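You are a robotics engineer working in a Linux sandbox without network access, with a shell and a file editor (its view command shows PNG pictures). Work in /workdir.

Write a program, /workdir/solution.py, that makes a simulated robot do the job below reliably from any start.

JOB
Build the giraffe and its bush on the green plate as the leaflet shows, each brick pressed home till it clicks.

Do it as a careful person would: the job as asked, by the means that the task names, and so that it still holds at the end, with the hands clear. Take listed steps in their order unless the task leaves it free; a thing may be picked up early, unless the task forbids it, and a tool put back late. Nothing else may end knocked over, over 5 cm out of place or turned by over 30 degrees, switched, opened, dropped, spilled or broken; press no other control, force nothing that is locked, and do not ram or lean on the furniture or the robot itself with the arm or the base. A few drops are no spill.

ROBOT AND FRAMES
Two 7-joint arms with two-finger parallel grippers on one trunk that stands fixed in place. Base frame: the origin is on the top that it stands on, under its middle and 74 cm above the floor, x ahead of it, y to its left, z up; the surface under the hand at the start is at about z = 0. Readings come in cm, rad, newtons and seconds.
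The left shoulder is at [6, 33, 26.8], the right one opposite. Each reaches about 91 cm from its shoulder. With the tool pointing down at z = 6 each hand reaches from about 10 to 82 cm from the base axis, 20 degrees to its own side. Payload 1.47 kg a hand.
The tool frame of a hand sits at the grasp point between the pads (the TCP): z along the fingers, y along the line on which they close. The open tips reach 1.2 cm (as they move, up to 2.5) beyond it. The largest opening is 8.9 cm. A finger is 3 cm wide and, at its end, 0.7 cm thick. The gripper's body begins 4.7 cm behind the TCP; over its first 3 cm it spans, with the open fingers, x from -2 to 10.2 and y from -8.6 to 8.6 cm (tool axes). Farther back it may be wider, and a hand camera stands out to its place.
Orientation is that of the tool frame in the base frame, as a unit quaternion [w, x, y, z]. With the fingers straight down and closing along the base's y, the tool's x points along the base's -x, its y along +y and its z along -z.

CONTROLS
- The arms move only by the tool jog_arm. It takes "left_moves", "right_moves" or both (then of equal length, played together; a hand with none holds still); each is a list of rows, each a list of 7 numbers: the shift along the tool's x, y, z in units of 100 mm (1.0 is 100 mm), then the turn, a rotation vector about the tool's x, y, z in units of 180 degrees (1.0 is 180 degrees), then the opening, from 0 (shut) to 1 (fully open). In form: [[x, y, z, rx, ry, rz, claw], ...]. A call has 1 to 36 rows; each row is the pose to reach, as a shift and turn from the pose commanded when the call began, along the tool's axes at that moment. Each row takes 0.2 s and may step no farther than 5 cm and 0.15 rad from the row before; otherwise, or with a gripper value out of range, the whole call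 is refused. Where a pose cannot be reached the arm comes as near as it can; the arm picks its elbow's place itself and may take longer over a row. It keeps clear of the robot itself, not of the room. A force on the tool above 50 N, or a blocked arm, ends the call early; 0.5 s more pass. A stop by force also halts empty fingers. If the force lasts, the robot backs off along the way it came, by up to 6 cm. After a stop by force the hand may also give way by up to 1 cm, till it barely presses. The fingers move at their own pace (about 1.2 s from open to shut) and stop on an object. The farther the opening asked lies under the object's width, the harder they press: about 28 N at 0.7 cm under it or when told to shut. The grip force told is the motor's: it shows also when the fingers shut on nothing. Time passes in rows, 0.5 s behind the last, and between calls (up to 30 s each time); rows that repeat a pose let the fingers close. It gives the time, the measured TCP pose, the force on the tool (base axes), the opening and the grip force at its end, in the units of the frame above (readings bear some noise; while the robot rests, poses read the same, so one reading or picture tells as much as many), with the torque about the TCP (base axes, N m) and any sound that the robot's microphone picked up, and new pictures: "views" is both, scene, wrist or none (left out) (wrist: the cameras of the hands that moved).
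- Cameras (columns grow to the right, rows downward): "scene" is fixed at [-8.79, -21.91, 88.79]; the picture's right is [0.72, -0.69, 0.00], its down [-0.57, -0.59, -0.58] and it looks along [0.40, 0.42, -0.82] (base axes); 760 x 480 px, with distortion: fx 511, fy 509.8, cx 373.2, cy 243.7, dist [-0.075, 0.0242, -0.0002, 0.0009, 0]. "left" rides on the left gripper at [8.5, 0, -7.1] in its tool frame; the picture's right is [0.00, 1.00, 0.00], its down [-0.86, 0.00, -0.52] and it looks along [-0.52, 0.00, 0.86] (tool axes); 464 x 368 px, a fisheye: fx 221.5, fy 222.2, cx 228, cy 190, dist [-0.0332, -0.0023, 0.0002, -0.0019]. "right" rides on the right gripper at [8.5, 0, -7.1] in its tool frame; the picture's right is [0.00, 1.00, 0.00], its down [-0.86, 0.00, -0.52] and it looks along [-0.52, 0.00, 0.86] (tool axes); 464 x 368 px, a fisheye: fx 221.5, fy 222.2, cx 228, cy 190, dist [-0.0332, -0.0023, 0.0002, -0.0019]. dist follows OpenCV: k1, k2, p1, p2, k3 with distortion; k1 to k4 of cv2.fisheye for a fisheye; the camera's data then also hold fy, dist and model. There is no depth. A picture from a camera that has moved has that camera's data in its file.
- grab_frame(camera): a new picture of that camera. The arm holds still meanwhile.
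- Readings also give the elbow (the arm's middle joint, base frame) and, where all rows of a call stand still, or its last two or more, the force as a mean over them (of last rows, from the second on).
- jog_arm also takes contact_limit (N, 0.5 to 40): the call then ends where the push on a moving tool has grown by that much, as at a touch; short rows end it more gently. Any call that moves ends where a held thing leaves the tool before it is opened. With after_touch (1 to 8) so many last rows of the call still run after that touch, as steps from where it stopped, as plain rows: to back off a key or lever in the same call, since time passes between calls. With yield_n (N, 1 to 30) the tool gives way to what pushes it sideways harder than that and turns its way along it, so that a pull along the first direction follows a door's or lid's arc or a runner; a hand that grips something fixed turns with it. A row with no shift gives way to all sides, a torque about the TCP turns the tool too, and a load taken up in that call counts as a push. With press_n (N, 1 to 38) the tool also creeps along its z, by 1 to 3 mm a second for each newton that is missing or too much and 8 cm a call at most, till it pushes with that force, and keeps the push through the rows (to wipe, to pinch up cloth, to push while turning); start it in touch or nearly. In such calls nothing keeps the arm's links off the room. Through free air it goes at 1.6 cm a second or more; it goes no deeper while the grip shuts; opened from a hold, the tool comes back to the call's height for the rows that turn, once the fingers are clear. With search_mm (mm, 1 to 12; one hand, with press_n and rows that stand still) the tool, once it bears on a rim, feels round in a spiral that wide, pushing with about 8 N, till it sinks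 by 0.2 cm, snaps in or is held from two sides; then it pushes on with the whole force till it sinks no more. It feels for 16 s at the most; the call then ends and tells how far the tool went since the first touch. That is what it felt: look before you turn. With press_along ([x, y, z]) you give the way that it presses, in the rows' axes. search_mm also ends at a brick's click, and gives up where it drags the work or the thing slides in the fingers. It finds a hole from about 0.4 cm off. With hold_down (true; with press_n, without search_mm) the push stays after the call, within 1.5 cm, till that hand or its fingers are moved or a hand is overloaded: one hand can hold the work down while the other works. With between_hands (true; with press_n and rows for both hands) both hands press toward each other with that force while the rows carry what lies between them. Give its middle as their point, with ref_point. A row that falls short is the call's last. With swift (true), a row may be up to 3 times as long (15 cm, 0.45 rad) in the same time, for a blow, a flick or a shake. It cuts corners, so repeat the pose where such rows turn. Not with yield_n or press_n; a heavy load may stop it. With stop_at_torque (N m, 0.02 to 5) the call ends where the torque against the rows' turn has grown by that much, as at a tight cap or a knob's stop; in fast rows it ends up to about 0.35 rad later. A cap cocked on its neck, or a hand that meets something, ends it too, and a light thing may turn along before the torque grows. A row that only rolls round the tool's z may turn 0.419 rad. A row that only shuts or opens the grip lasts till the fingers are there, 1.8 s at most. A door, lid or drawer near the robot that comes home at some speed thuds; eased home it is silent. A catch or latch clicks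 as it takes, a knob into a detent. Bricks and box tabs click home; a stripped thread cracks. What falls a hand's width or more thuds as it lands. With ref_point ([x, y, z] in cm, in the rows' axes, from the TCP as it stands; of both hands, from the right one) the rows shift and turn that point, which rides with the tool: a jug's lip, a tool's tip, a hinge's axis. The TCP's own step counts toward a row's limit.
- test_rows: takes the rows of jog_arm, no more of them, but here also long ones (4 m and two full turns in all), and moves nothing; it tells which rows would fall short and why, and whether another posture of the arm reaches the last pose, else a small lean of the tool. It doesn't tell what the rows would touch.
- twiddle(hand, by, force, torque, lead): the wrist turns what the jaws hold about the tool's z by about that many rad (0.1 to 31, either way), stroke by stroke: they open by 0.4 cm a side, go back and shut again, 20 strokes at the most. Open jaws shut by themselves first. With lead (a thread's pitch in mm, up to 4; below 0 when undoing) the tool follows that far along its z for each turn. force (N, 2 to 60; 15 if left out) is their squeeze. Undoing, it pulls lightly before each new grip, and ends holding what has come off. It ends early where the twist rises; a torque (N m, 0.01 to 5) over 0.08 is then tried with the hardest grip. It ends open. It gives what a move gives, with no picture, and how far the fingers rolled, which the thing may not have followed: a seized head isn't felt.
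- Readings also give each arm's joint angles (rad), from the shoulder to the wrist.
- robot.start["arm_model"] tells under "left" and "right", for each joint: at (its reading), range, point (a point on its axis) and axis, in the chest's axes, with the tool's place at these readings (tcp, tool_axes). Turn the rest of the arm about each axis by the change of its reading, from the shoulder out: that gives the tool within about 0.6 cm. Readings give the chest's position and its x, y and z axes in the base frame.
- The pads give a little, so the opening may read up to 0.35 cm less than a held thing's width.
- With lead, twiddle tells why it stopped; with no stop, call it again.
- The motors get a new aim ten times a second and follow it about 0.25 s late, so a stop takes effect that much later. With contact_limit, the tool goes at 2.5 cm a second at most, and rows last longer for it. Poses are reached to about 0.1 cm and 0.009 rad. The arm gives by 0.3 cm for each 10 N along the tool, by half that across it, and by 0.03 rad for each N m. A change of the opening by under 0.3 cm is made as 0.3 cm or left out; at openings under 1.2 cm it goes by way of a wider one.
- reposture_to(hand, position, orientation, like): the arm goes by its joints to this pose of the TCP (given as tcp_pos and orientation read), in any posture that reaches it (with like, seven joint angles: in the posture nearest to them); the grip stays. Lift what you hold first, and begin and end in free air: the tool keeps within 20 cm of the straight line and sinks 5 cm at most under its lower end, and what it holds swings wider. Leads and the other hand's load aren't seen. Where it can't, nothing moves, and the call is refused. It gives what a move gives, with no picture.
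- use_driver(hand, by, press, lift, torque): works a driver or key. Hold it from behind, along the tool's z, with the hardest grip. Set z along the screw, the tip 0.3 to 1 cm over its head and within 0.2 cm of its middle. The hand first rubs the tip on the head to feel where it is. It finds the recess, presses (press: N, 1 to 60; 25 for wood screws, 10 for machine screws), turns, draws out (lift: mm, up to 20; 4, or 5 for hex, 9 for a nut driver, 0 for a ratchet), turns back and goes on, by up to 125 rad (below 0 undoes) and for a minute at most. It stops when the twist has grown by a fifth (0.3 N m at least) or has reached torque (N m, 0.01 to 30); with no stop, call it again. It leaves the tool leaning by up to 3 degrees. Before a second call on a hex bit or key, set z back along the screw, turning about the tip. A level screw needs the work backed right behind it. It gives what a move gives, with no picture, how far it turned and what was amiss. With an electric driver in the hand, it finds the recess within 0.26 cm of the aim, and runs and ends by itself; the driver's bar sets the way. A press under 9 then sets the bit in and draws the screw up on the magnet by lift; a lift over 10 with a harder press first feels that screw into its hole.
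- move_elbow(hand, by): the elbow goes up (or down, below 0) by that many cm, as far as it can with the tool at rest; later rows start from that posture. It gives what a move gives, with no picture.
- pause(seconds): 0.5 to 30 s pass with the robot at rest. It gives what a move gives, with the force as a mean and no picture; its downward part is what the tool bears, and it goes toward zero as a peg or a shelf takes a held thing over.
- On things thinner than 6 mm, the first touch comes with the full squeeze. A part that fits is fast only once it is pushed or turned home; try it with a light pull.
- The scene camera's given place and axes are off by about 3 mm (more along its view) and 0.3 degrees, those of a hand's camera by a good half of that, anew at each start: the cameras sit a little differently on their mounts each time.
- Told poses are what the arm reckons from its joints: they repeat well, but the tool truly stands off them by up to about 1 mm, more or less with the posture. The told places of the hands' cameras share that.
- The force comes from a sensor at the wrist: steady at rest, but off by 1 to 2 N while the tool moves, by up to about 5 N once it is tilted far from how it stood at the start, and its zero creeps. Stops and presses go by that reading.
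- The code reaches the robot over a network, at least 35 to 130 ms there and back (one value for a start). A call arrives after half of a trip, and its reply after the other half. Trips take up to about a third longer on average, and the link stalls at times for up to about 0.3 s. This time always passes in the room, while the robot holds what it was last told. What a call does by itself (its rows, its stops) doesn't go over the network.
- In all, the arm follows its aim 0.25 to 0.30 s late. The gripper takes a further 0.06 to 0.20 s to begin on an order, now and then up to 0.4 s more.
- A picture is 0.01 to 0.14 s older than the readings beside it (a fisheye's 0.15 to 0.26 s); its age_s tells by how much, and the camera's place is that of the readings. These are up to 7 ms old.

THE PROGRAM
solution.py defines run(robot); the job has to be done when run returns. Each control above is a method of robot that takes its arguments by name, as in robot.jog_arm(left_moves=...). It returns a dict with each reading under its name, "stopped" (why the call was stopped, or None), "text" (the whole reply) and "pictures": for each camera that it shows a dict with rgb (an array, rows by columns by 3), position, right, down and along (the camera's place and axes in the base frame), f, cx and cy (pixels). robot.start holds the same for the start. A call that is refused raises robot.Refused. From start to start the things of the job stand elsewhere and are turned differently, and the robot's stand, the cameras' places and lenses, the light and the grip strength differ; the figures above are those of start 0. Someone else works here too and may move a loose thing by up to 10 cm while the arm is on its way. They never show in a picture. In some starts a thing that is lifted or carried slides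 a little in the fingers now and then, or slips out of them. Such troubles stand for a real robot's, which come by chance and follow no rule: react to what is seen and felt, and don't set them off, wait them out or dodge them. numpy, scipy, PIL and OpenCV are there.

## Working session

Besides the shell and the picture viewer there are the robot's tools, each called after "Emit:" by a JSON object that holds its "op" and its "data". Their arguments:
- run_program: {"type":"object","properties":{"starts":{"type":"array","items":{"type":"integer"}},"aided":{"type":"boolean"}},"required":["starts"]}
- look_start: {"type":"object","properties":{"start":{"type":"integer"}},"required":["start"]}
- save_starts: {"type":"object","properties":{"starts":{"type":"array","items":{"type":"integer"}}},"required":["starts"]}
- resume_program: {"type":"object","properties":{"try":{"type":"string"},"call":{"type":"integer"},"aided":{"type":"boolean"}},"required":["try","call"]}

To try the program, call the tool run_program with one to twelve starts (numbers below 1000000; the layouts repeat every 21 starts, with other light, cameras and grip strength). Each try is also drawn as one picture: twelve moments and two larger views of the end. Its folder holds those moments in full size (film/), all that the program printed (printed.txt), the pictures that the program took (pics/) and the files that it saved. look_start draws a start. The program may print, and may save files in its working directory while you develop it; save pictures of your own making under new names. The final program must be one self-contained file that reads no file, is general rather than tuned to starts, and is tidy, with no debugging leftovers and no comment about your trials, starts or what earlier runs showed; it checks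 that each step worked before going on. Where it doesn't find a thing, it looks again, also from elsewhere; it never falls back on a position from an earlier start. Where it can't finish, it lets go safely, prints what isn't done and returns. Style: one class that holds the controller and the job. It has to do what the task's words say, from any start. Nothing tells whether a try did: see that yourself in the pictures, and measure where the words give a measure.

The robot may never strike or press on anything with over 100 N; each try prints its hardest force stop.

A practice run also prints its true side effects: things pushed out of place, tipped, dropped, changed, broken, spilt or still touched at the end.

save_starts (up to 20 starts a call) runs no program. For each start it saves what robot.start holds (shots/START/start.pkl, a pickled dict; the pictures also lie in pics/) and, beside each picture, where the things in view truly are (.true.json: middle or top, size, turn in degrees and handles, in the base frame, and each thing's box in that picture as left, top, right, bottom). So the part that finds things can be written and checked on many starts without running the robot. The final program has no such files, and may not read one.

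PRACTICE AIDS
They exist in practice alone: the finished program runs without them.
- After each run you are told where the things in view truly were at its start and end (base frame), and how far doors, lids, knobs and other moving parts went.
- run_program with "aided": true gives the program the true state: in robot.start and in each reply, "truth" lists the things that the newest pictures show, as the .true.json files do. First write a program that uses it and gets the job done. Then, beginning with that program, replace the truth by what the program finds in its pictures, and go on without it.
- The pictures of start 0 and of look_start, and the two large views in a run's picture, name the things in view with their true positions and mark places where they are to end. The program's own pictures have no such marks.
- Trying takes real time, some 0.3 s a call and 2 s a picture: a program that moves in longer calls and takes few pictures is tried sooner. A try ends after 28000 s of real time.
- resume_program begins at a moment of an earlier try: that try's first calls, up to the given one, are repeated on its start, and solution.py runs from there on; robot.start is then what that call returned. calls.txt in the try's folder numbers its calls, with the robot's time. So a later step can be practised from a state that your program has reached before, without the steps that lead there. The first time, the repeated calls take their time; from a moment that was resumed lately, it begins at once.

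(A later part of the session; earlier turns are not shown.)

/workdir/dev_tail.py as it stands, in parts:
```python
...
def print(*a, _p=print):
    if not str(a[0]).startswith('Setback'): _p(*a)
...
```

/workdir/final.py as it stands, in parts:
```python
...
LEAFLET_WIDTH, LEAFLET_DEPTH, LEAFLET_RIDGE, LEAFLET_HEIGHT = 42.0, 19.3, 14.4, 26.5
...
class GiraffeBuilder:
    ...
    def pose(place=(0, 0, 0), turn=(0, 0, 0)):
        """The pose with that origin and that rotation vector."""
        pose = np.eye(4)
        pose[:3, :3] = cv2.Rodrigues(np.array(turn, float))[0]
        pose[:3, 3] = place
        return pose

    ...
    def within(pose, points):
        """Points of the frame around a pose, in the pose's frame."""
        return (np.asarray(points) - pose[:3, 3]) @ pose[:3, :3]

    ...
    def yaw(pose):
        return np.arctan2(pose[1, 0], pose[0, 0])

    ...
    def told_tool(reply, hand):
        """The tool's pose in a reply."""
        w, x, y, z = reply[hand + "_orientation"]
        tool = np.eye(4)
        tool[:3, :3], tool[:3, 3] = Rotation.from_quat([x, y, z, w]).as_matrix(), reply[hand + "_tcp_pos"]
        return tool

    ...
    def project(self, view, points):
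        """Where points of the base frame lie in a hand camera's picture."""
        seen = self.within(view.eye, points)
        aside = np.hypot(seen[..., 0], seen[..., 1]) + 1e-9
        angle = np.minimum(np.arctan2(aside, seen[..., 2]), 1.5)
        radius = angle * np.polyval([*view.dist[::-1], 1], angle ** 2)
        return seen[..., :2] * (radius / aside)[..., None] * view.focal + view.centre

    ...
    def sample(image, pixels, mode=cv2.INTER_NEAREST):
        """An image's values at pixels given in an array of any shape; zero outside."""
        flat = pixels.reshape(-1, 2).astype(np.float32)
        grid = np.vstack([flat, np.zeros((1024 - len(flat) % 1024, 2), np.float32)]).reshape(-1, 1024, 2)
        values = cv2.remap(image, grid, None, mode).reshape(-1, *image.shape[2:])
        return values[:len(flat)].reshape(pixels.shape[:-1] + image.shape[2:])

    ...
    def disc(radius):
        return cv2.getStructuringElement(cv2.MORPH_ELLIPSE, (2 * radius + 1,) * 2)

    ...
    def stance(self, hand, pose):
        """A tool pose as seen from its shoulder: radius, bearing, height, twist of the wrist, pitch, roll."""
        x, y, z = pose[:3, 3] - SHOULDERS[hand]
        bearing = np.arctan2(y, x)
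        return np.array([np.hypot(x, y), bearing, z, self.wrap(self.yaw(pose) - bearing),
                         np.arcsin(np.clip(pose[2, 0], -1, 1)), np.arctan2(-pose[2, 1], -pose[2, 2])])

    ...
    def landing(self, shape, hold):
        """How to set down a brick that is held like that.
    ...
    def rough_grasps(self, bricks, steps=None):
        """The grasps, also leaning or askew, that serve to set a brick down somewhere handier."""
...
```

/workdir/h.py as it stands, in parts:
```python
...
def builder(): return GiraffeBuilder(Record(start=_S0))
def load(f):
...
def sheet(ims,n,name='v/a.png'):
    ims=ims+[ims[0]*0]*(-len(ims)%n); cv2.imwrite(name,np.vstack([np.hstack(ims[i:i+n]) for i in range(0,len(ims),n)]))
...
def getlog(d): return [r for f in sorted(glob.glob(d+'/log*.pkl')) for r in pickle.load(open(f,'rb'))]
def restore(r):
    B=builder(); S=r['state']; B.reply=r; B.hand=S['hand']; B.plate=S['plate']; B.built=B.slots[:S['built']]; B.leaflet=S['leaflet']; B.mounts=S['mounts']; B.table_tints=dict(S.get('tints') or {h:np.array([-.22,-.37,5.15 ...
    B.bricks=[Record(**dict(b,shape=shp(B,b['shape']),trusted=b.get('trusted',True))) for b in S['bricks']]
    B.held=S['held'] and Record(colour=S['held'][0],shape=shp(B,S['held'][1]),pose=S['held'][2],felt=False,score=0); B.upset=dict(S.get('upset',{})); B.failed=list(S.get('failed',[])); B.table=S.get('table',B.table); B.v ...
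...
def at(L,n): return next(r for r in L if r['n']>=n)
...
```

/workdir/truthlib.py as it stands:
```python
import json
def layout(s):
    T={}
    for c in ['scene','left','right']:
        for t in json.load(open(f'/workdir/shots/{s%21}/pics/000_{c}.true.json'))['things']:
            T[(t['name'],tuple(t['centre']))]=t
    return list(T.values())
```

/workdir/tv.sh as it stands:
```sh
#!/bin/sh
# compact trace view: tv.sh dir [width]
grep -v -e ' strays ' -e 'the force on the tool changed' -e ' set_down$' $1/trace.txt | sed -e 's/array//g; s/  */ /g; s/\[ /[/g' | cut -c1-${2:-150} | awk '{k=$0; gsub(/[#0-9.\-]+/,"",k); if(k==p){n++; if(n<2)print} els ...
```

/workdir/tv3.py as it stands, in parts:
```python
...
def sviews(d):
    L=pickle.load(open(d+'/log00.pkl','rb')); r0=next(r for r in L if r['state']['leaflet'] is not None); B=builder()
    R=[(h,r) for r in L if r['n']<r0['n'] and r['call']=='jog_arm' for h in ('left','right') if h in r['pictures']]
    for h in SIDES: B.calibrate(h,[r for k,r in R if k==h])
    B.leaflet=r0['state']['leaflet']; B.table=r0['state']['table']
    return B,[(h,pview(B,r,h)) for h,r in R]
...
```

```bash
cd /workdir; ./tv.sh runs/027_start213 170 | grep -v -e ' aim ' -e ' touch ' -e ' rub ' -e ' press ' | tail -130
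```

```text
   ...x5
#307 survey plate [27.35 20.89] -97 leaflet [48. 21.] ['b1x1 round', 'b1x1 round', 'o2x2', 'o2x2', 'o2x2', 'y2x2 slope', 'y2x2 slope', 'y2x2 slope', 'y2x3', 'y2x3 slope']
 #307 look_at [28.58 48.59 0. ] (12, 20, 30)
 #312 look_at [19.65 40.82 0. ] (12, 20, 30)
   ...x3
 #321 move left y2x2 slope/4 [26.5 -5.4 0.06] tilt0.1 m2.22 rg21 r43 psi-0 p0 gap4.7 cost36.2 ROUGH [-0.07 2. 0. ]
#332 t529.3 cpu52 STEP 6 yellow 2x2 slope
 #332 gather {('yellow', '2x2 slope'): ([26.46, -5.36, 0. ])}
 #332 look_at [31.44 6. 0. ] (12, 20, 30)
 #338 move left y2x2 slope/4 [26.58 -5.53 0.08] tilt0.1 m2.19 rg23 r44 psi0 p0 gap4.7 cost36.3 ROUGH [-0.07 2.01 0. ]
 #349 move left y2x2 slope/4 [26.59 -5.59 0.1 ] tilt0.1 m1.87 rg19 r44 psi-0 p0 gap4.7 cost36.4 ROUGH [-0.08 2.01 0. ]
 #360 move left y2x2 slope/4 [26.49 -5.4 0.05] tilt0.1 m1.93 rg19 r44 psi-0 p0 gap4.7 cost36.3 ROUGH [-0.05 2.01 0. ]
 #371 move left y2x2 slope/4 [26.57 -5.45 0.09] tilt0.1 m1.91 rg19 r44 psi-0 p0 gap4.7 cost36.4 ROUGH [-0.07 2.01 0. ]
   ...x6
 #434 move left y2x2 slope [19.9 40.67 0. ] tilt0.0 m2.31 rg19 r16 psi-78 p-25 gap4.7 cost21.8 ROUGH [-0.44 0. 0. ]
 #442 FORCED SLIP yellow 2x2 slope at [33.48 38.02 10.62]
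!! #443 move: RuntimeError('the brick has slipped out of the fingers')
 #443 RECOVER
 #446 gather {('yellow', '2x2 slope'): ([33.49, 38.04, 0. ])}
 #453 move left y2x2 slope/4 [26.48 -5.37 0.06] tilt0.1 m1.93 rg19 r43 psi0 p0 gap4.7 cost36.2 ROUGH [-0.07 2. 0. ]
 #464 move left y2x2 slope/4 [26.55 -5.38 0.09] tilt0.1 m1.82 rg19 r43 psi-0 p0 gap4.7 cost36.5 ROUGH [-0.07 2.02 0. ]
   ...x8
#541 t861.0 cpu95 STEP 6 yellow 2x2 slope
 #541 gather {('yellow', '2x2 slope'): ([26.45, -5.37, 0. ])}
 #541 move left y2x2 slope/4 [26.63 -5.43 0.07] tilt0.1 m1.86 rg19 r44 psi-0 p0 gap4.7 cost36.4 ROUGH [-0.06 2.01 0. ]
 #552 move left y2x2 slope/4 [26.36 -5.54 0.16] tilt0.1 m1.86 rg19 r44 psi4 p0 gap4.9 cost37.4 ROUGH [-0.09 2.11 0. ]
   ...x9
 #640 gather {('yellow', '2x2 slope'): ([26.46, -5.36, 0. ])}
 #640 move left y2x2 slope/4 [26.51 -5.44 0.09] tilt0.1 m1.90 rg19 r44 psi-1 p0 gap4.7 cost36.5 ROUGH [-0.07 2.03 0. ]
 #651 move left y2x2 slope/4 [26.47 -5.32 0.05] tilt0.0 m1.82 rg19 r43 psi-0 p0 gap4.7 cost36.3 ROUGH [-0.05 2.01 0. ]
   ...x6
 #706 move left y2x2 slope/4 [26.51 -5.4 0.1 ] tilt0.1 m1.91 rg19 r43 psi-0 p0 gap4.7 cost36.3 ROUGH [-0.09 2.01 0. ]
 #717 look_at [41.89 31.64 0. ] (12, 20, 30)
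 #723 look_at [26.47 -5.36 0. ] (24, 30, 35)
   ...x6
#753 survey plate [27.26 20.84] -97 leaflet [48. 21.5] ['b1x1 round', 'b1x1 round?', 'o2x2', 'o2x2', 'o2x2', 'y2x2', 'y2x2 slope', 'y2x2 slope', 'y2x2 slope?', 'y2x3', 'y
 #753 look_at [34.65 42.36 0.08] (12, 20, 30)
 #765 move left y2x2 slope/1 [34.46 42.29 0.02] tilt0.0 m1.96 rg21 r30 psi67 p-0 gap3.9 cost39.1 ROUGH [-0.01 2.01 0. ]
 #781 move left y2x2 slope/1 [29.24 39.87 0.03] tilt0.0 m2.28 rg18 r24 psi87 p-33 gap4.7 cost24.4 ROUGH [0.99 0. 0. ]
 #795 gather {('yellow', '2x2 slope'): ([16.1 , 51.54, 0. ])}
 #795 look_at [26.53 -5.56 0. ] (12, 20, 30)
 #806 move left y2x2 slope/4 [26.52 -5.6 0.08] tilt0.1 m1.93 rg21 r44 psi1 p0 gap4.7 cost36.2 ROUGH [-0.08 2. 0. ]
 #817 move left y2x2 slope/4 [26.73 -6.79 0.14] tilt0.1 m1.84 rg19 r45 psi-5 p0 gap4.9 cost37.4 ROUGH [-0.05 2.11 0. ]
   ...x8
 #901 move left y2x2 slope [17.53 50.67 0. ] tilt0.0 m2.35 rg19 r21 psi93 p-0 gap4.7 cost4.8 r25 psi-76 p-0
 #911 t1470.8 None ['heard: thud'] [30.51 36.19 13.69] F [0.6, 0.0, -0.9] gap 4.06
 #911 FORCED SLIP yellow 2x2 slope at [30.25 37.17 13.69]
!! #912 move: RuntimeError('the brick has slipped out of the fingers')
 #912 RECOVER
#925 survey plate [27.31 20.86] -98 leaflet [47.5 21.5] ['b1x1 round', 'b1x1 round?', 'o2x2', 'o2x2', 'o2x2', 'y2x2', 'y2x2', 'y2x2 slope', 'y2x2 slope', 'y2x3', 'y2x3 sl
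 #925 gather {('yellow', '2x2 slope'): ([30.48, 36.19, 0. ])}
 #925 look_at [26.31 -6.91 0. ] (12, 20, 30)
 #936 look_at [24.3 45.21 0.3 ] (12, 20, 30)
 #948 move left y2x2 slope/4 [24.43 45.19 0.14] tilt0.1 m2.18 rg20 r24 psi37 p-33 gap4.8 cost34.2 ROUGH [0.99 0.9 0. ]
 #957 FORCED SLIP yellow 2x2 slope/4 at [25.8 48.48 10.71]
!! #958 move: RuntimeError('the brick has slipped out of the fingers')
 #958 RECOVER
 #961 gather {('yellow', '2x2 slope'): ([25.75, 48.16, 0. ])}
 #968 move left y2x2 slope/4 [26.48 -6.87 0.03] tilt0.0 m1.95 rg19 r45 psi0 p0 gap4.7 cost36.3 ROUGH [-0.04 2.01 0. ]
 #979 move left y2x2 slope/4 [26.65 -8.28 0.15] tilt0.1 m1.87 rg19 r46 psi-4 p0 gap4.9 cost37.4 ROUGH [-0.06 2.11 0. ]
 #990 move left y2x2 slope/4 [26.4 -8.58 0.1 ] tilt0.1 m1.91 rg19 r46 psi0 p0 gap4.7 cost36.4 ROUGH [-0.08 2.02 0. ]
 #1001 move left y2x2 slope/4 [26.5 -8.43 0.06] tilt0.1 m1.97 rg19 r46 psi-0 p0 gap4.7 cost36.3 ROUGH [-0.06 2.01 0. ]
 #1012 move left y2x2 slope/4 [26.53 -8.35 0.08] tilt0.1 m1.97 rg19 r46 psi-0 p0 gap4.7 cost36.3 ROUGH [-0.07 2.01 0. ]
   ...x5
#1056 t1713.3 cpu200 STEP 6 yellow 2x2 slope
 #1056 gather {('yellow', '2x2 slope'): ([26.45, -8.37, 0. ])}
 #1056 move left y2x2 slope/4 [26.66 -8.47 0.18] tilt0.1 m1.90 rg19 r46 psi-4 p0 gap4.9 cost37.5 ROUGH [-0.07 2.12 0. ]
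 #1067 move left y2x2 slope/4 [26.45 -8.41 0.06] tilt0.1 m1.96 rg19 r46 psi0 p0 gap4.7 cost36.3 ROUGH [-0.06 2. 0. ]
   ...x9
 #1155 gather {('yellow', '2x2 slope'): ([26.43, -8.38, 0. ])}
 #1155 move left y2x2 slope/4 [26.45 -8.43 0.05] tilt0.0 m1.82 rg19 r46 psi-0 p-0 gap4.7 cost36.4 ROUGH [-0.04 2.02 0. ]
 #1166 move left y2x2 slope/4 [26.46 -8.58 0.06] tilt0.1 m1.95 rg19 r46 psi0 p0 gap4.7 cost36.2 ROUGH [-0.06 2. 0. ]
   ...x9
 #1254 gather {('yellow', '2x2 slope'): ([26.44, -8.37, 0. ])}
 #1254 move left y2x2 slope/4 [26.44 -8.48 0.1 ] tilt0.1 m1.95 rg19 r46 psi-1 p0 gap4.7 cost36.4 ROUGH [-0.09 2.02 0. ]
 #1265 move left y2x2 slope/4 [26.48 -8.37 0.1 ] tilt0.1 m1.90 rg19 r46 psi0 p0 gap4.7 cost36.3 ROUGH [-0.09 2.01 0. ]
 #1276 move left y2x2 slope/4 [26.46 -8.29 0.08] tilt0.1 m1.90 rg19 r46 psi-1 p0 gap4.7 cost36.6 ROUGH [-0.06 2.03 0. ]
 #1287 move left y2x2 slope/4 [26.55 -8.39 0.05] tilt0.0 m1.88 rg19 r46 psi-0 p0 gap4.7 cost36.4 ROUGH [-0.04 2.02 0. ]
   ...x7
 #1353 gather {('yellow', '2x2 slope'): ([26.42, -8.38, 0. ])}
 #1353 move left y2x2 slope/4 [26.37 -8.55 0.1 ] tilt0.1 m1.79 rg19 r46 psi4 p0 gap4.9 cost37.2 ROUGH [-0.05 2.09 0. ]
 #1364 move left y2x2 slope/4 [26.62 -8.45 0.08] tilt0.1 m1.91 rg19 r46 psi0 p0 gap4.7 cost36.3 ROUGH [-0.08 2.01 0. ]
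 #1375 move left y2x2 slope/4 [26.45 -8.38 0.07] tilt0.1 m1.82 rg19 r46 psi-0 p0 gap4.7 cost36.5 ROUGH [-0.06 2.02 0. ]
   ...x7
 #1441 move left y2x2 slope/4 [26.59 -8.52 0.1 ] tilt0.1 m1.89 rg19 r46 psi-1 p0 gap4.7 cost36.5 ROUGH [-0.08 2.02 0. ]
 #1452 gather {('yellow', '2x2 slope'): ([26.44, -8.37, 0. ])}
 #1452 move left y2x2 slope/4 [26.61 -8.32 0.14] tilt0.1 m1.85 rg19 r46 psi-3 p-0 gap4.9 cost37.2 ROUGH [-0.06 2.09 0. ]
 #1463 move left y2x2 slope/4 [26.42 -8.56 0.09] tilt0.1 m1.99 rg19 r46 psi-1 p0 gap4.7 cost36.4 ROUGH [-0.07 2.02 0. ]
   ...x9
 #1551 gather {('yellow', '2x2 slope'): ([26.45, -8.37, 0. ])}
 #1551 move left y2x2 slope/4 [26.44 -8.51 0.08] tilt0.1 m1.95 rg19 r46 psi-0 p-0 gap4.7 cost36.4 ROUGH [-0.07 2.02 0. ]
 #1562 move left y2x2 slope/4 [26.51 -8.34 0.08] tilt0.1 m1.95 rg19 r46 psi-0 p0 gap4.7 cost36.4 ROUGH [-0.06 2.02 0. ]
   ...x5
 #1606 move left y2x2 slope/4 [26.54 -8.61 0.1 ] tilt0.1 m1.87 rg19 r46 psi-1 p0 gap4.7 cost36.4 ROUGH [-0.09 2.01 0. ]
 #1617 move left y2x2 slope/4 [26.54 -8.47 0.08] tilt0.1 m2.02 rg19 r46 psi-1 p0 gap4.7 cost36.5 ROUGH [-0.06 2.03 0. ]
 #1628 move left y2x2 slope/4 [26.52 -8.38 0.09] tilt0.1 m1.96 rg19 r46 psi-0 p0 gap4.7 cost36.5 ROUGH [-0.07 2.03 0. ]
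   ...x3
 #1650 gather {('yellow', '2x2 slope'): ([26.44, -8.37, 0. ])}
 #1650 move left y2x2 slope/4 [26.47 -8.27 0.06] tilt0.0 m1.96 rg19 r46 psi-1 p0 gap4.7 cost36.5 ROUGH [-0.04 2.03 0. ]
 #1661 move left y2x2 slope/4 [26.61 -8.45 0.17] tilt0.1 m1.96 rg19 r46 psi-3 p0 gap4.9 cost37.3 ROUGH [-0.08 2.1 0. ]
   ...x9
 #1749 gather {('yellow', '2x2 slope'): ([26.42, -8.38, 0. ])}
 #1749 move left y2x2 slope/4 [26.46 -8.5 0.08] tilt0.1 m2.02 rg19 r46 psi0 p0 gap4.7 cost36.3 ROUGH [-0.08 2. 0. ]
 #1760 move left y2x2 slope/4 [26.61 -8.68 0.14] tilt0.1 m1.91 rg19 r46 psi0 p0 gap4.7 cost36.4 ROUGH [-0.12 2.02 0. ]
   ...x4
 #1793 move left y2x2 slope/4 [26.59 -8.48 0.1 ] tilt0.1 m1.95 rg19 r46 psi-0 p0 gap4.7 cost36.3 ROUGH [-0.09 2.01 0. ]
 #1804 move left y2x2 slope/4 [26.52 -8.39 0.09] tilt0.1 m1.86 rg19 r46 psi-1 p0 gap4.7 cost36.4 ROUGH [-0.07 2.02 0. ]
 #1815 move left y2x2 slope/4 [26.55 -8.45 0.09] tilt0.1 m1.94 rg19 r46 psi-1 p0 gap4.7 cost36.5 ROUGH [-0.07 2.02 0. ]
   ...x4
!! #1848 fetch: RuntimeError('no yellow 2x2 slope brick is to be found or got at')
 #1848 RECOVER
 #1850 gather {('yellow', '2x2 slope'): ([26.67, -8.88, 0. ])}
 #1853 move left y2x2 slope/4 [26.53 -8.33 0.05] tilt0.0 m2.02 rg19 r46 psi-1 p0 gap4.7 cost36.4 ROUGH [-0.04 2.02 0. ]
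 #1864 move left y2x2 slope/4 [26.51 -8.43 0.05] tilt0.1 m1.97 rg19 r46 psi-0 p0 gap4.7 cost36.2 ROUGH [-0.05 2. 0. ]
   ...x8
#1941 t3079.5 cpu307 STEP 6 yellow 2x2 slope
 #1941 gather {('yellow', '2x2 slope'): ([26.47, -8.36, 0. ])}
 #1941 move left y2x2 slope/4 [26.43 -8.42 0.08] tilt0.1 m1.89 rg19 r46 psi-1 p0 gap4.7 cost36.5 ROUGH [-0.06 2.03 0. ]
 #1952 move left y2x2 slope/4 [26.41 -8.47 0.1 ] tilt0.1 m2.01 rg19 r46 psi-1 p0 gap4.7 cost36.5 ROUGH [-0.07 2.03 0. ]
 #1963 move left y2x2 slope/4 [26.52 -8.45 0.07] tilt0.1 m1.89 rg19 r46 psi-0 p-0 gap4.7 cost36.4 ROUGH [-0.06 2.01 0. ]
 #1974 move left y2x2 slope/4 [26.54 -8.41 0.08] tilt0.1 m1.98 rg19 r46 psi-0 p0 gap4.7 cost36.4 ROUGH [-0.07 2.02 0. ]
   ...x6
.rows(hand, poses), **options)
 ~~~~~~~~~~~~~~~~~~^^^^^^^^^^^^^^^^^^^^^^^^^^^^^^^^^^^^^
 File "solution.py", line 1757, in call
 if s.B.reply['clock'] > _CAP[0] or sum(l.startswith('!!') for l in _OUT) > _CAP[1]: raise SystemError('dev cap')
 ^^^^^^^^^^^^^^^^^^^^^^^^^^^^
SystemError: dev cap

END built 6 calls 2019 t 3201.2 cpu 319
```

```bash
cd /workdir; cat tv3.py tv4.py; ls runs/027_start213 runs/027_start213/film | head -60
```

```text
from h import *
def sviews(d):
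    L=pickle.load(open(d+'/log00.pkl','rb')); r0=next(r for r in L if r['state']['leaflet'] is not None); B=builder()
    R=[(h,r) for r in L if r['n']<r0['n'] and r['call']=='jog_arm' for h in ('left','right') if h in r['pictures']]
    for h in SIDES: B.calibrate(h,[r for k,r in R if k==h])
    B.leaflet=r0['state']['leaflet']; B.table=r0['state']['table']
    return B,[(h,pview(B,r,h)) for h,r in R]
if __name__=='__main__':
    ims=[]
    for d in ('runs/027_start220','runs/027_start213'):
        B,V=sviews(d); ims+=[outline(bgr(v),v.colours['pale']) for h,v in V if h=='left']
        print([v.eye[:3,3].round() for h,v in V if h=='left'])
    sheet(ims,4)
from tv3 import *
B,V=sviews('runs/027_start220'); W=[v for h,v in V if h=='left']
A=np.zeros((3,3)); b=np.zeros(3)
for v,px in zip(W,[(75,219),(148,142),(359,167),(403,255)]):
    d=B.back_project(v,np.array(px,float),0)-v.eye[:3,3]; d/=np.linalg.norm(d); M=np.eye(3)-np.outer(d,d); A+=M; b+=M@v.eye[:3,3]
print('top corner',np.linalg.solve(A,b))
ims=[]
for d in ('runs/027_start220','runs/027_start208','runs/027_start213','runs/027_start254','runs/027_start203','runs/027_start227'):
    B,V=sviews(d)
    G=np.stack(np.meshgrid(np.arange(14,86,2.),np.arange(-80,90,2.),np.arange(1,30,2.),indexing='ij'),-1); pale=np.zeros(G.shape[:3]); seen=pale.copy()
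    for h,v in V:
        px=B.project(v,G.reshape(-1,3)); near=np.linalg.norm(G-v.eye[:3,3],axis=3)<70
        P=cv2.morphologyEx(v.colours['pale']|v.colours['green'],cv2.MORPH_CLOSE,B.disc(4))
        c=(B.sample(v.clear,px)>.5).reshape(seen.shape)&near; seen+=c; pale+=c*(B.sample(P,px)>.5).reshape(seen.shape)
    occ=(seen>=2)&(pale==seen); H=(occ*G[...,2]).max(2)
    im=cv2.applyColorMap(np.uint8(H*8.5),cv2.COLORMAP_JET); im[H==0]=255; im[(seen>=2).sum(2)==0]=200; im=cv2.resize(im[::-1,::-1],None,fx=7,fy=7,interpolation=cv2.INTER_NEAREST).copy()
    for x,y in B.table: cv2.circle(im,(int((89-y)*3.5),int((85-x)*3.5)),3,(0,0,0),-1)
    for y in (-40,0,40,80): cv2.putText(im,str(y),(int((89-y)*3.5),12),0,.4,(0,0,0),1)
    for x in (20,40,60): cv2.putText(im,str(x),(570,int((85-x)*3.5)),0,.4,(0,0,0),1)
    ims.append(im)
sheet(ims,2)
runs/027_start213:
calls.txt
film
film.png
log00.pkl
log01.pkl
log02.pkl
log03.pkl
log04.pkl
pics
printed.txt
solution.py
trace.txt

runs/027_start213/film:
00_0s.png
01_77s.png
02_168s.png
03_326s.png
04_617s.png
05_846s.png
06_1043s.png
07_1434s.png
08_1974s.png
09_2427s.png
10_2833s.png
11_3201s.png
```

```bash
cd /workdir; cat > /tmp/a.py <<'E'
import sys; sys.path.insert(0,'/workdir')
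import os; os.chdir('/workdir')
from h import *
L=getlog('runs/027_start213')
r=at(L,1452); B=restore(r)
print(B.hand,[(b.colour,b.shape.name,b.pose[:3,3].round(1),np.degrees(B.yaw(b.pose)).round(),b.trusted) for b in B.bricks])
b=[b for b in B.bricks if not b.trusted and b.shape is not b.shape.kind][0]
for g in sorted(B.rough_grasps([b]),key=lambda g:g.cost)[:30]:
    s=B.stance(g.hand,g.pose); print(g.hand,round(g.cost,1),'r%.0f psi%.0f p%.0f'%(s[0],np.degrees(s[3]),np.degrees(s[4])),np.array(B.landing(b.shape,g.hold)))
print(b.shape.ups, b.shape.lie)
print(len(B.failed))
print(open('runs/027_start213/trace.txt').read().split('#1452 move')[1][:1200])
E
python /tmp/a.py
```

```text
left [('orange', '2x2', array([24.1, 34.5,  0. ]), np.float64(20.0), True), ('yellow', '2x3 slope', array([31.2,  5.8,  0. ]), np.float64(19.0), False), ('yellow', '2x3', array([15.8, -0.6,  0. ]), np.float64(77.0), False), ('brown', '1x1 round', array([36.1, 31.6,  0. ]), np.float64(-0.0), True), ('yellow', '2x2', array([28.7, 48.8,  0. ]), np.float64(82.0), False), ('yellow', '2x3 slope', array([41.9, 31.6,  0. ]), np.float64(-64.0), False), ('orange', '2x2', array([34.1, 46.3,  0. ]), np.float64(70.0), True), ('brown', '1x1 round', array([36.5, 39.4,  0. ]), np.float64(-0.0), True), ('orange', '2x2', array([23.8, 56. ,  0. ]), np.float64(40.0), True), ('yellow', '2x2 slope', array([21.3, 52.8,  0. ]), np.float64(135.0), False)]Traceback (most recent call last):
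  File "/tmp/a.py", line 7, in <module>
    b=[b for b in B.bricks if not b.trusted and b.shape is not b.shape.kind][0]
      ~~~~~~~~~~~~~~~~~~~~~~~~~~~~~~~~~~~~~~~~~~~~~~~~~~~~~~~~~~~~~~~~~~~~~~^^^
IndexError: list index out of range
```

```bash
cd /workdir; sed -i 's/at(L,1452)/at(L,1453)/' /tmp/a.py; python /tmp/a.py
```

```text
left [('orange', '2x2', array([24.1, 34.5,  0. ]), np.float64(20.0), True), ('yellow', '2x3 slope', array([31.2,  5.8,  0. ]), np.float64(19.0), False), ('yellow', '2x3', array([15.8, -0.6,  0. ]), np.float64(77.0), False), ('brown', '1x1 round', array([36.1, 31.6,  0. ]), np.float64(-0.0), True), ('yellow', '2x2', array([28.7, 48.8,  0. ]), np.float64(82.0), False), ('yellow', '2x3 slope', array([41.9, 31.6,  0. ]), np.float64(-64.0), False), ('orange', '2x2', array([34.1, 46.3,  0. ]), np.float64(70.0), True), ('brown', '1x1 round', array([36.5, 39.4,  0. ]), np.float64(-0.0), True), ('orange', '2x2', array([23.8, 56. ,  0. ]), np.float64(40.0), True), ('yellow', '2x2 slope', array([21.3, 52.8,  0. ]), np.float64(135.0), False), ('yellow', '2x2 slope', array([26.6, -8.3,  0.1]), np.float64(113.0), False)]
left 38.5 r47 psi-3 p-0 [-0.059  2.086  0.   ]
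left 39.1 r47 psi-3 p-15 [-0.321  2.086  0.   ]
left 39.1 r47 psi-3 p-15 [-0.321  2.086  0.   ]
left 43.2 r46 psi87 p-0 [-0.086  2.059  0.16 ]
left 43.3 r46 psi-93 p0 [0.086 2.059 0.16 ]
left 43.8 r46 psi87 p-0 [-0.086  2.059  0.121]
left 43.8 r46 psi-93 p0 [0.086 2.059 0.121]
left 44.0 r46 psi86 p-0 [-0.086  2.059  0.199]
left 44.1 r46 psi-94 p0 [0.086 2.059 0.199]
right 52.3 r33 psi61 p-33 [0.995 0.858 0.024]
right 52.3 r33 psi61 p-33 [0.995 0.858 0.024]
right 52.3 r33 psi61 p-33 [0.995 0.858 0.024]
right 54.8 r33 psi-120 p57 [-0.576  0.858  0.   ]
right 55.5 r33 psi-120 p57 [-0.576  0.858  0.   ]
right 56.4 r33 psi-120 p57 [-0.576  0.858  0.   ]
right 60.6 r32 psi-27 p-0 [-0.086  2.059  0.16 ]
right 61.2 r32 psi-28 p-0 [-0.086  2.059  0.121]
right 61.4 r32 psi-27 p-0 [-0.086  2.059  0.199]
right 63.2 r32 psi153 p0 [0.086 2.059 0.16 ]
right 63.7 r32 psi152 p0 [0.086 2.059 0.121]
right 64.1 r32 psi153 p0 [0.086 2.059 0.199]
[[ 0.697 -0.    -0.717]] [[-0.717  0.     0.697 -0.701]
 [ 0.     1.    -0.    -0.   ]
 [-0.697 -0.    -0.717  1.463]
 [ 0.     0.     0.     1.   ]]
1
 left y2x2 slope/4 [26.61 -8.32  0.14] tilt0.1 m1.85 rg19 r46 psi-3 p-0 gap4.9 cost37.2 ROUGH [-0.06  2.09  0.  ]
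  #1456 set_down
  #1461 t2343.3 stopped in row 12 (left hand): the force on the tool changed by as much as was asked; the commanded pose now l [] [26.43 -8.62  3.21] F [0.6, -0.6, 0.4] gap 3.16
  #1463 strays [('2x3 slope', ([31.2,  5.8,  0. ]), 2.26, 39), ('2x3', ([15.8, -0.6,  0. ]), 2.01, 27), ('2x2', ([28.7, 48.8,  0. ]), 2.44, 19), ('2x3 slope', ([41.9, 31.6,  0. ]), 2.3, 28), ('2x2 slope', ([21.3, 52.8,  0. ]), 2.45, 24), ('2x2 slope/4', ([26.4, -8.6,  0.1]), 1.99, 18)]
  #1463 move left y2x2 slope/4 [26.42 -8.56  0.09] tilt0.1 m1.99 rg19 r46 psi-1 p0 gap4.7 cost36.4 ROUGH [-0.07  2.02  0.  ]
  #1467 set_down
  #1472 t2360.1 stopped in row 12 (left hand): the force on the tool changed by as much as was asked; the commanded pose now l [] [26.56 -8.51  3.24] F [0.5, -1.0, 0.1] gap 3.16
  #1474 strays [('2x3 slope', ([31.2,  5.8,  0. ]), 2.26, 39), ('2x3', ([15.8, -0.6,  0. ]), 2.01, 27), ('2x2', ([28.7, 48.8,  0. ]), 2.44, 19), ('2x3 slope', ([41.9, 31.6,  0. ]), 2.3, 28), ('2x2 slope', ([21.3, 52.8,  0. ]), 2.45, 24), ('2x2 slope/4', ([26.5, -8.3,  0.1]), 1.94, 18
```

```bash
cd /workdir; cat > tv5.py <<'E'
from tv3 import *
def furniture(self, views):
    grid = np.stack(np.meshgrid(np.arange(14, 80, 2.0), np.arange(-80, 90, 2.0), np.arange(1, 25, 2.0), indexing="ij"), -1)
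    seen, pale = np.zeros((2, *grid.shape[:3]))
    for view in views:
        pixels, near = self.project(view, grid), np.linalg.norm(grid - view.eye[:3, 3], axis=3) < 70
        shown = near * self.sample(view.clear, pixels)
        seen += shown
        pale += shown * self.sample(cv2.morphologyEx(view.colours["pale"], cv2.MORPH_CLOSE, self.disc(4)), pixels)
    return grid,seen,pale
ims=[]
D=sorted(glob.glob('runs/027_*'))+sorted(glob.glob('runs/023_*'))[:7]
for d in D:
    B,V=sviews(d); G,seen,pale=furniture(B,[v for h,v in V])
    occ=(seen>=2)&(pale==seen)
    behind,aside,_=np.moveaxis(B.within(B.leaflet,G),3,0)
    occ&=~((behind>-4)&(abs(aside)<LEAFLET_WIDTH/2+3)&(behind<LEAFLET_DEPTH+10))
    H=(occ*G[...,2]).max(2)
    im=cv2.applyColorMap(np.uint8(H*10),cv2.COLORMAP_JET); im[H==0]=255; im[(seen>=2).sum(2)==0]=200; im=cv2.resize(im[::-1,::-1],None,fx=6,fy=6,interpolation=cv2.INTER_NEAREST).copy()
    for x,y in B.table: cv2.circle(im,(int((89-y)*3),int((79-x)*3)),2,(0,0,0),-1)
    for y in (-40,0,40,80): cv2.putText(im,str(y),(int((89-y)*3),12),0,.4,(0,0,0),1)
    for x in (20,40,60): cv2.putText(im,str(x),(490,int((79-x)*3)),0,.4,(0,0,0),1)
    cv2.putText(im,d[5:],(380,190),0,.4,(0,0,0),1); im[-1]=0; im[:,-1]=0
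    ims.append(im)
sheet(ims,3)
E
time python tv5.py
```

```text
real	0m7.061s
user	0m6.524s
sys	0m0.528s
```

View /workdir/v/a.png

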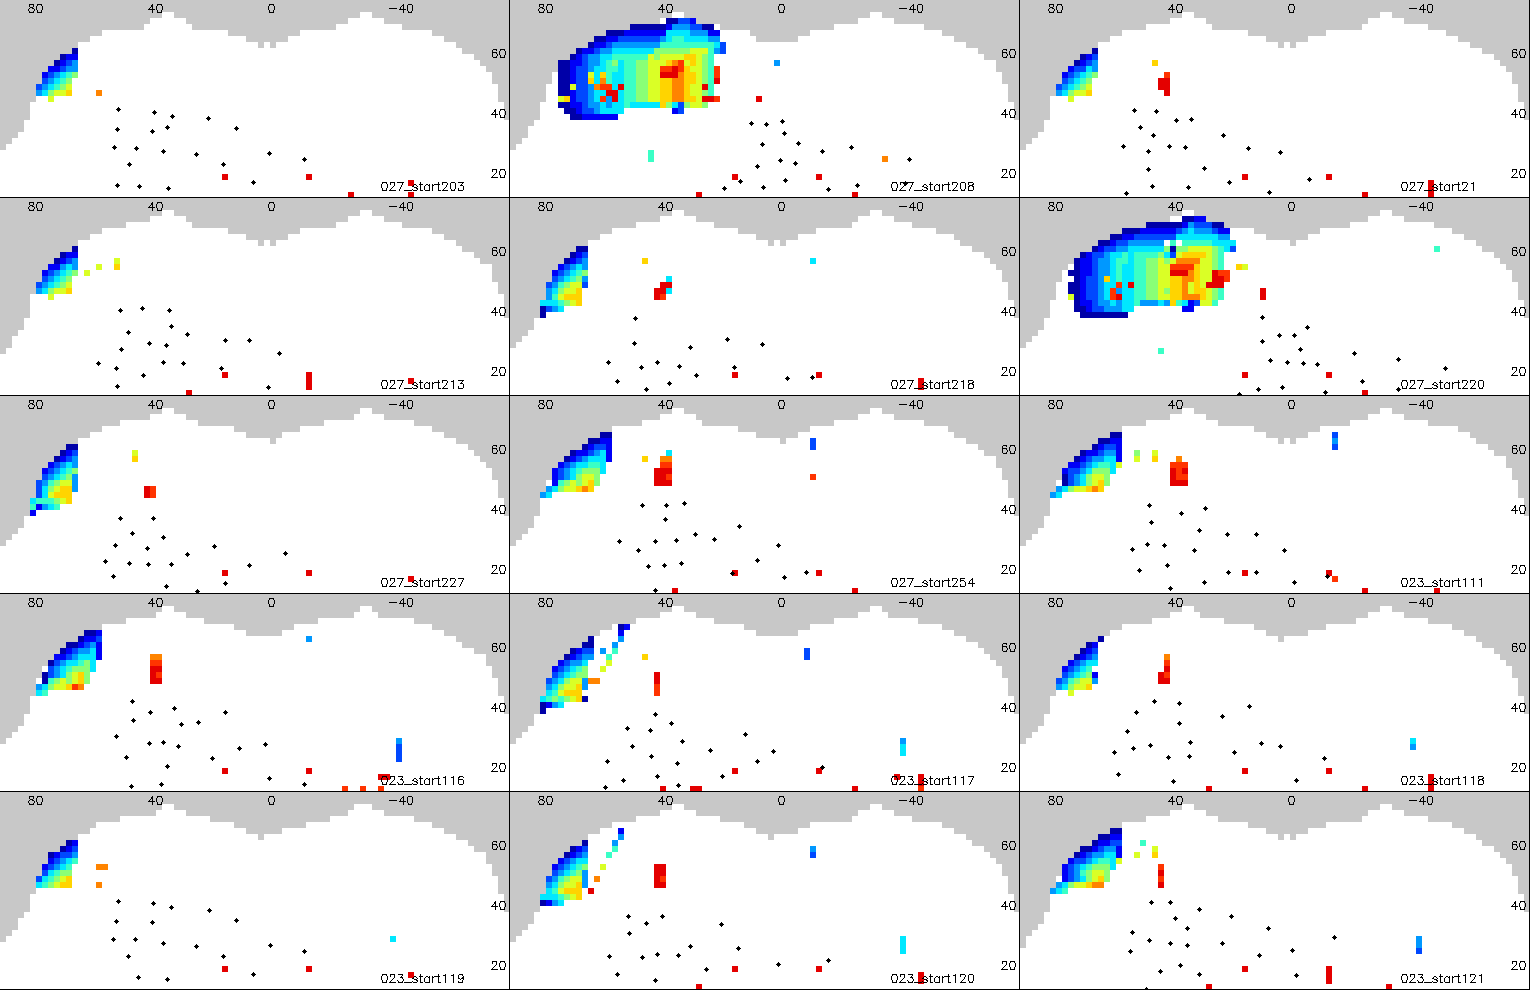

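View /workdir/runs/027_start208/film/11_1164s.png

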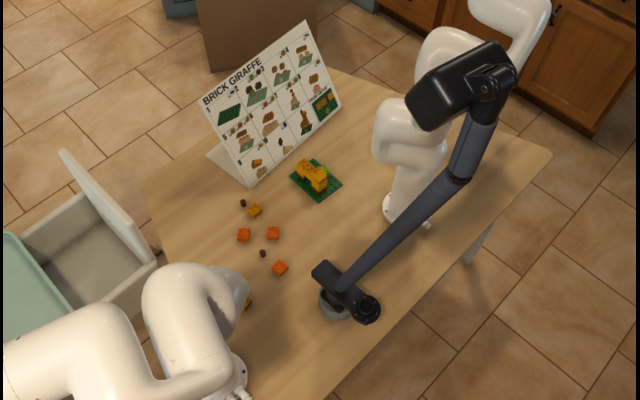

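```bash
cd /workdir; ./tv.sh runs/027_start220 170 | grep -v -e ' aim ' -e ' touch ' -e ' rub ' -e ' press ' | tail -75; cat > /tmp/a.py <<'E'
import sys; sys.path.insert(0,'/workdir')
import os; os.chdir('/workdir')
from h import *
L=getlog('runs/027_start220'); n=0
for r in L:
    T=r['state']['table']
    if len(T)!=n: n=len(T); print(r['n'],cv2.convexHull(np.float32(T))[:,0].round().tolist())
E
python /tmp/a.py
```

```text
 test: left hand would fall short: row 1 (row 1: joint 6, 7 at its end (1 is at the shoulder); short by 0.5 cm and 0.122 rad; another posture of the arm reac
 #312 nohover left r32 psi-136 p57 [26.4 8.63 3.05]
 test: left hand would fall short: row 1, 2, 3, 4, 5, 6, 7, 8 (row 1: joint 6, 7 at its end (1 is at the shoulder); short by 0.9 cm and 0.122 rad; another po
 #314 nohover left r28 psi-99 p57 [27.13 14.2 3.05]
 test: left hand would fall short: row 1, 2, 3, 4, 5, 6, 7, 8, 9 (row 1: joint 6, 7 at its end (1 is at the shoulder); short by 0.9 cm and 0.105 rad; another
 #316 nohover left r26 psi-99 p57 [24.31 13.96 3.05]
 #329 move left b2x2/1 [43.35 11.54 0.01] tilt0.0 m1.98 rg20 r42 psi125 p-33 gap4.7 cost24.1 ROUGH [0.99 0. 0. ]
 test: left hand would fall short: row 7, 8, 9, 10, 11, 12, 13, 14 (row 7: joint 6, 7 at its end (1 is at the shoulder); short by 0.3 cm and 0.122 rad; anoth
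 #341 nohover left r31 psi-98 p57 [25.84 9.3 3.12]
 test: left hand would fall short: row 2, 3, 4, 5, 6, 7, 8, 9, 10, 11, 12, 13, 14 (row 2: joint 6, 7 at its end (1 is at the shoulder); short by 0.2 cm and 0
 #346 nohover left r28 psi-137 p57 [24.85 11.71 3.12]
 test: left hand would fall short: row 3, 4, 5, 6, 7, 8, 9, 10 (row 3: joint 6, 7 at its end (1 is at the shoulder); short by 0.6 cm and 0.122 rad; another p
 #348 nohover left r28 psi-99 p57 [24.31 12.34 3.12]
 test: left hand would fall short: row 1, 2, 3, 4, 5, 6, 7, 8, 9, 10, 11, 12, 13, 14 (row 1: joint 6, 7 at its end (1 is at the shoulder); short by 0.2 cm an
 #353 nohover left r30 psi-137 p57 [24.84 10.1 3.12]
 test: left hand would fall short: row 2, 3, 4, 5, 6, 7, 8, 9, 10 (row 2: joint 6, 7 at its end (1 is at the shoulder); short by 0.3 cm and 0.087 rad; anothe
 #355 nohover left r30 psi-98 p57 [24.41 9.18 3.12]
 test: left hand would fall short: row 2, 3, 4, 5, 6, 7, 8, 9, 10 (row 2: joint 6, 7 at its end (1 is at the shoulder); short by 0.4 cm and 0.087 rad; anothe
 #357 nohover left r29 psi-98 p57 [24.36 10.76 3.12]
 test: left hand would fall short: row 2, 3, 4, 5, 6, 7, 8, 9 (row 2: joint 6, 7 at its end (1 is at the shoulder); short by 0.3 cm and 0.105 rad; another po
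 #359 nohover left r31 psi-98 p57 [25.84 9.3 3.12]
 test: left hand would fall short: row 1, 2, 3, 4, 5, 6, 7, 8, 9, 10, 11, 12, 13, 14 (row 1: joint 6, 7 at its end (1 is at the shoulder); short by 0.1 cm an
 #364 nohover left r28 psi-137 p57 [24.85 11.71 3.12]
 test: left hand would fall short: row 2, 3, 4, 5, 6, 7, 8, 9 (row 2: joint 6, 7 at its end (1 is at the shoulder); short by 0.5 cm and 0.087 rad; another po
 #366 nohover left r28 psi-99 p57 [24.31 12.34 3.12]
 test: left hand would fall short: row 1, 2, 3, 4, 5, 6, 7, 8, 9, 10, 11, 12, 13, 14 (row 1: joint 6, 7 at its end (1 is at the shoulder); short by 0.2 cm an
 #371 nohover left r30 psi-137 p57 [24.84 10.1 3.12]
 test: left hand would fall short: row 2, 3, 4, 5, 6, 7, 8, 9, 10 (row 2: joint 6, 7 at its end (1 is at the shoulder); short by 0.1 cm and 0.07 rad; another
 #373 nohover left r30 psi-98 p57 [24.41 9.18 3.12]
 test: left hand would fall short: row 2, 3, 4, 5, 6, 7, 8, 9, 10 (row 2: joint 6, 7 at its end (1 is at the shoulder); short by 0.2 cm and 0.07 rad; another
 #375 nohover left r29 psi-98 p57 [24.36 10.76 3.12]
 test: left hand would fall short: row 2, 3, 4, 5, 6, 7, 8, 9 (row 2: joint 6, 7 at its end (1 is at the shoulder); short by 0.5 cm and 0.087 rad; another po
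 #377 nohover left r29 psi-98 p57 [27.14 12.57 3.12]
 test: left hand would fall short: row 2, 3, 4, 5, 6, 7, 8 (row 2: joint 6, 7 at its end (1 is at the shoulder); short by 0.8 cm and 0.087 rad; another postu
 #379 nohover left r29 psi-98 p57 [28.49 14.26 3.12]
 test: left hand would fall short: row 2, 3, 4, 5, 6, 7, 8, 9, 10 (row 2: joint 6, 7 at its end (1 is at the shoulder); short by 0.1 cm and 0.07 rad; another
 #381 nohover left r31 psi-98 p57 [24.45 7.6 3.12]
 test: left hand would fall short: row 2, 3, 4, 5, 6, 7, 8, 9, 10 (row 2: joint 6, 7 at its end (1 is at the shoulder); short by 0.1 cm and 0.07 rad; another
 #383 nohover left r33 psi-98 p57 [27.31 7.83 3.12]
 test: left hand would fall short: row 2, 3, 4, 5, 6, 7, 8, 9, 10 (row 2: joint 6, 7 at its end (1 is at the shoulder); short by 0.2 cm and 0.07 rad; another
 #385 nohover left r32 psi-98 p57 [25.88 7.72 3.12]
 test: left hand would fall short: row 1, 2, 3, 4, 5, 6, 7, 8, 9, 10, 11, 12, 13, 14 (row 1: joint 6, 7 at its end (1 is at the shoulder); short by 0.2 cm an
 #390 nohover left r33 psi-136 p57 [27.85 8.78 3.12]
 #403 move left b2x2/1 [43.26 11.48 0.01] tilt0.0 m1.98 rg20 r42 psi125 p-33 gap4.7 cost24.1 ROUGH [0.99 0. 0. ]
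 #410 FORCED SLIP brown 2x2/1 at [42.67 16.54 10.13]
!! #411 move: RuntimeError('the brick has slipped out of the fingers')
 #411 RECOVER
 #414 gather {('brown', '2x2'): ([42.65, 16.6 , 0. ])}
 #414 look_at [33.13 -2.52 0. ] (12, 20, 30)
 test: left hand would fall short: row 13, 14 (row 13: joint 1 at its end (1 is at the shoulder); short by 0.7 cm and 0.07 rad; another posture of the arm re
 test: left hand would fall short: row 2, 3, 4, 5, 6 (row 2: joint 1 at its end (1 is at the shoulder); short by 1.8 cm and 0.105 rad; another posture of the
 test: left hand would fall short: row 3, 4, 5, 6, 7, 8, 9, 10, 11, 12, 13, 14 (row 3: joint 1 at its end (1 is at the shoulder); short by 0.5 cm and 0.122 r
 test: left hand would fall short: row 2, 3, 4, 5, 6, 7 (row 2: joint 1 at its end (1 is at the shoulder); short by 0.6 cm and 0.087 rad; another posture of 
 test: left hand would fall short: row 5, 6, 7, 8, 9 (row 5: joint 1 at its end (1 is at the shoulder); short by 0.4 cm and 0.122 rad; another posture of the
 test: left hand would fall short: row 2, 3, 4 (row 2: joint 1 at its end (1 is at the shoulder); short by 0.4 cm and 0.052 rad; another posture of the arm r
 test: left hand would fall short: row 2, 3 (row 2: joint 1 at its end (1 is at the shoulder); short by 3.0 cm and 0.07 rad; another posture of the arm reach
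 test: left hand would fall short: row 3, 4, 5, 6, 7, 8, 9, 10, 11, 12, 13 (row 3: joint 1 at its end (1 is at the shoulder); short by 0.4 cm and 0.07 rad; a
 test: left hand would fall short: row 3, 4, 5, 6 (row 3: joint 1 at its end (1 is at the shoulder); short by 0.8 cm and 0.105 rad; another posture of the ar
 test: left hand would fall short: row 4, 5, 6, 7, 8 (row 4: joint 1 at its end (1 is at the shoulder); short by 0.4 cm and 0.122 rad; another posture of the
 test: left hand would fall short: row 3, 4, 5, 6, 7 (row 3: joint 1 at its end (1 is at the shoulder); short by 3.0 cm and 0.0 rad; another posture of the a
 test: left hand would fall short: row 3, 4, 5, 6 (row 3: joint 1 at its end (1 is at the shoulder); short by 3.0 cm and 0.0 rad; another posture of the arm 
 test: left hand would fall short: row 1, 2, 3, 4, 5, 6, 7, 8, 9, 10, 11, 12, 13, 14 (row 1: joint 1 at its end (1 is at the shoulder); short by 3.2 cm and 0
 test: left hand would fall short: row 1, 2, 3, 4, 5, 6, 7 (row 1: joint 1 at its end (1 is at the shoulder); short by 3.0 cm and 0.0 rad; another posture of
 test: left hand would fall short: row 1, 2, 3, 4, 5, 6, 7, 8, 9 (row 1: joint 1 at its end (1 is at the shoulder); short by 3.0 cm and 0.0 rad; another post
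 test: left hand would fall short: row 1, 2, 3, 4, 5, 6, 7, 8, 9 (row 1: joint 1 at its end (1 is at the shoulder); short by 3.1 cm and 0.0 rad; another post
   ...x3
 #480 look_at [42.65 16.6 0. ] (24, 30, 35)
 #500 look_at [39.93 22.03 0. ] (12, 20, 30)
#506 t643.9 cpu37 STEP 2 brown 2x2
 #509 move left b2x2 [39.84 21.99 0. ] tilt0.0 m2.13 rg19 r36 psi39 p-0 gap4.7 cost1.0 r51 psi-4 p-0
 #510 t650.0 stopped in row 3 (left hand): the force on the tool passed its limit at 55 N (the readings are from after the [] [40.91 22.44 8.24] F [-0.7, 0.5, 0.1] gap 4.
!! #510 move: RuntimeError('the left hand did not get through: stopped in row 3 (left hand): the force on the tool passed its limit at 55 N (the readings are from after t
 #510 RECOVER
 #512 look_at [26.45 -17.77 0. ] (35.0,)
END built 2 calls 536 t 685.5 cpu 38
11 [[39.0, 8.0], [13.0, 16.0], [10.0, -1.0], [15.0, -37.0], [22.0, -53.0], [36.0, -7.0]]
195 [[39.0, 8.0], [14.0, 16.0], [13.0, 16.0], [10.0, -1.0], [15.0, -37.0], [22.0, -53.0], [22.0, -53.0], [33.0, -22.0]]
```

```bash
cd /workdir; cat > /tmp/a.py <<'E'
import sys; sys.path.insert(0,'/workdir')
import os; os.chdir('/workdir')
from h import *
M=pickle.load(open('shots/0/start.pkl','rb'))['arm_model']
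for h in M:
    print(h)
    if isinstance(M[h],dict):
        for k,v in M[h].items():
            if isinstance(v,list) and isinstance(v[0],dict):
                for j in v: print('  ',j)
            else: print('  ',k,v)
    else: print(M[h])
L=getlog('runs/027_start220'); B=builder()
for r in L:
    if 329<=r['n']<=350:
        s=B.stance('left',B.told_tool(r,'left')); print(r['n'],r['call'],'r%.0f b%.0f z%.0f psi%.0f p%.0f'%(s[0],np.degrees(s[1]),s[2],np.degrees(s[3]),np.degrees(s[4])),r['left_joint angles'])
E
python /tmp/a.py
```

```text
left
   at [-1.51599, -0.26337, -0.02915, 1.97589, -0.0075, 1.42977, 1.59855]
   range [[-3.05433, 3.05433], [-2.02458, 2.05949], [-3.05433, 3.05433], [-0.05236, 3.15905], [-3.05433, 3.05433], [-1.65806, 3.10669], [-3.05433, 3.05433]]
   point [[6.0, 33.0, 0.0], [6.0, 33.0, 0.0], [5.58, 25.38, 28.29], [5.71, 30.45, 29.66], [6.62, 65.44, 32.49], [6.62, 65.44, 32.49], [6.83, 73.03, 22.79]]
   axis [[0.0, 0.0, -1.0], [-0.9985, 0.0549, 0.0], [0.0143, 0.2599, -0.9655], [-0.9996, 0.0267, -0.0076], [-0.0275, -0.9896, 0.1413], [-0.9996, 0.0278, -0.0001], [-0.0001, 0.0008, 1.0]]
   slides [False, False, False, False, False, False, False]
   tcp [6.83, 73.02, 7.81]
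   tool_axes [[-1.0, 0.0, -0.0001], [0.0, 1.0, -0.0008], [0.0001, -0.0008, -1.0]]
right
   at [0.66218, 0.25674, 0.1138, 1.59034, -0.03054, 1.2973, -2.36073]
   range [[-3.05433, 3.05433], [-2.02458, 2.05949], [-3.05433, 3.05433], [-0.05236, 3.15905], [-3.05433, 3.05433], [-1.65806, 3.10669], [-3.05433, 3.05433]]
   point [[6.0, -33.0, 0.0], [6.0, -33.0, 0.0], [11.87, -28.43, 28.34], [15.48, -24.85, 27.02], [40.57, -0.35, 25.19], [40.57, -0.35, 25.19], [45.96, 4.99, 15.48]]
   axis [[0.0, 0.0, 1.0], [-0.6148, 0.7887, 0.0], [0.2003, 0.1561, 0.9672], [-0.6974, 0.7161, 0.0288], [0.6841, 0.6771, -0.2712], [-0.7036, 0.7106, -0.0005], [-0.0005, -0.0012, -1.0]]
   slides [False, False, False, False, False, False, False]
   tcp [45.96, 4.97, 0.5]
   tool_axes [[-1.0, 0.0004, 0.0005], [0.0004, 1.0, -0.0012], [-0.0005, -0.0012, -1.0]]
329 jog_arm r40 b-24 z10 psi121 p-33 [2.166, -0.855, -1.73, 2.135, 2.604, -0.632, -0.798]
330 jog_arm r42 b-27 z6 psi124 p-33 [2.309, -0.869, -1.868, 2.129, 2.566, -0.522, -0.768]
331 jog_arm r42 b-28 z4 psi125 p-33 [2.391, -0.89, -1.939, 2.119, 2.52, -0.463, -0.728]
332 jog_arm r42 b-28 z4 psi125 p-33 [2.391, -0.888, -1.939, 2.121, 2.52, -0.463, -0.726]
333 jog_arm r40 b-24 z10 psi121 p-33 [2.166, -0.845, -1.742, 2.129, 2.628, -0.63, -0.824]
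334 move_elbow r40 b-24 z10 psi121 p-33 [2.239, -0.7, -1.932, 2.096, 2.976, -0.586, -1.168]
336 jog_arm r38 b-28 z10 psi62 p-0 [2.709, -0.766, -1.829, 2.035, 2.274, -1.07, -1.248]
337 move_elbow r38 b-28 z10 psi62 p-0 [2.892, -0.541, -2.157, 1.986, 2.574, -0.922, -1.518]
339 jog_arm r35 b-35 z10 psi-29 p-0 [2.686, -0.848, -1.653, 2.194, 2.166, -1.122, -2.695]
340 move_elbow r35 b-35 z10 psi-29 p-0 [2.85, -0.496, -1.997, 2.129, 2.552, -0.888, -3.053]
342 move_elbow r35 b-35 z10 psi-29 p-0 [2.848, -0.497, -1.995, 2.129, 2.55, -0.89, -3.051]
344 jog_arm r34 b-37 z10 psi-62 p-0 [2.698, -1.222, -1.468, 2.267, 1.911, -1.426, -3.06]
345 move_elbow r34 b-37 z10 psi-62 p-0 [2.698, -1.222, -1.468, 2.265, 1.913, -1.426, -3.06]
347 move_elbow r34 b-37 z10 psi-62 p-0 [2.698, -1.222, -1.468, 2.265, 1.913, -1.426, -3.06]
349 move_elbow r34 b-37 z10 psi-62 p-0 [2.698, -1.222, -1.468, 2.265, 1.913, -1.426, -3.06]
```

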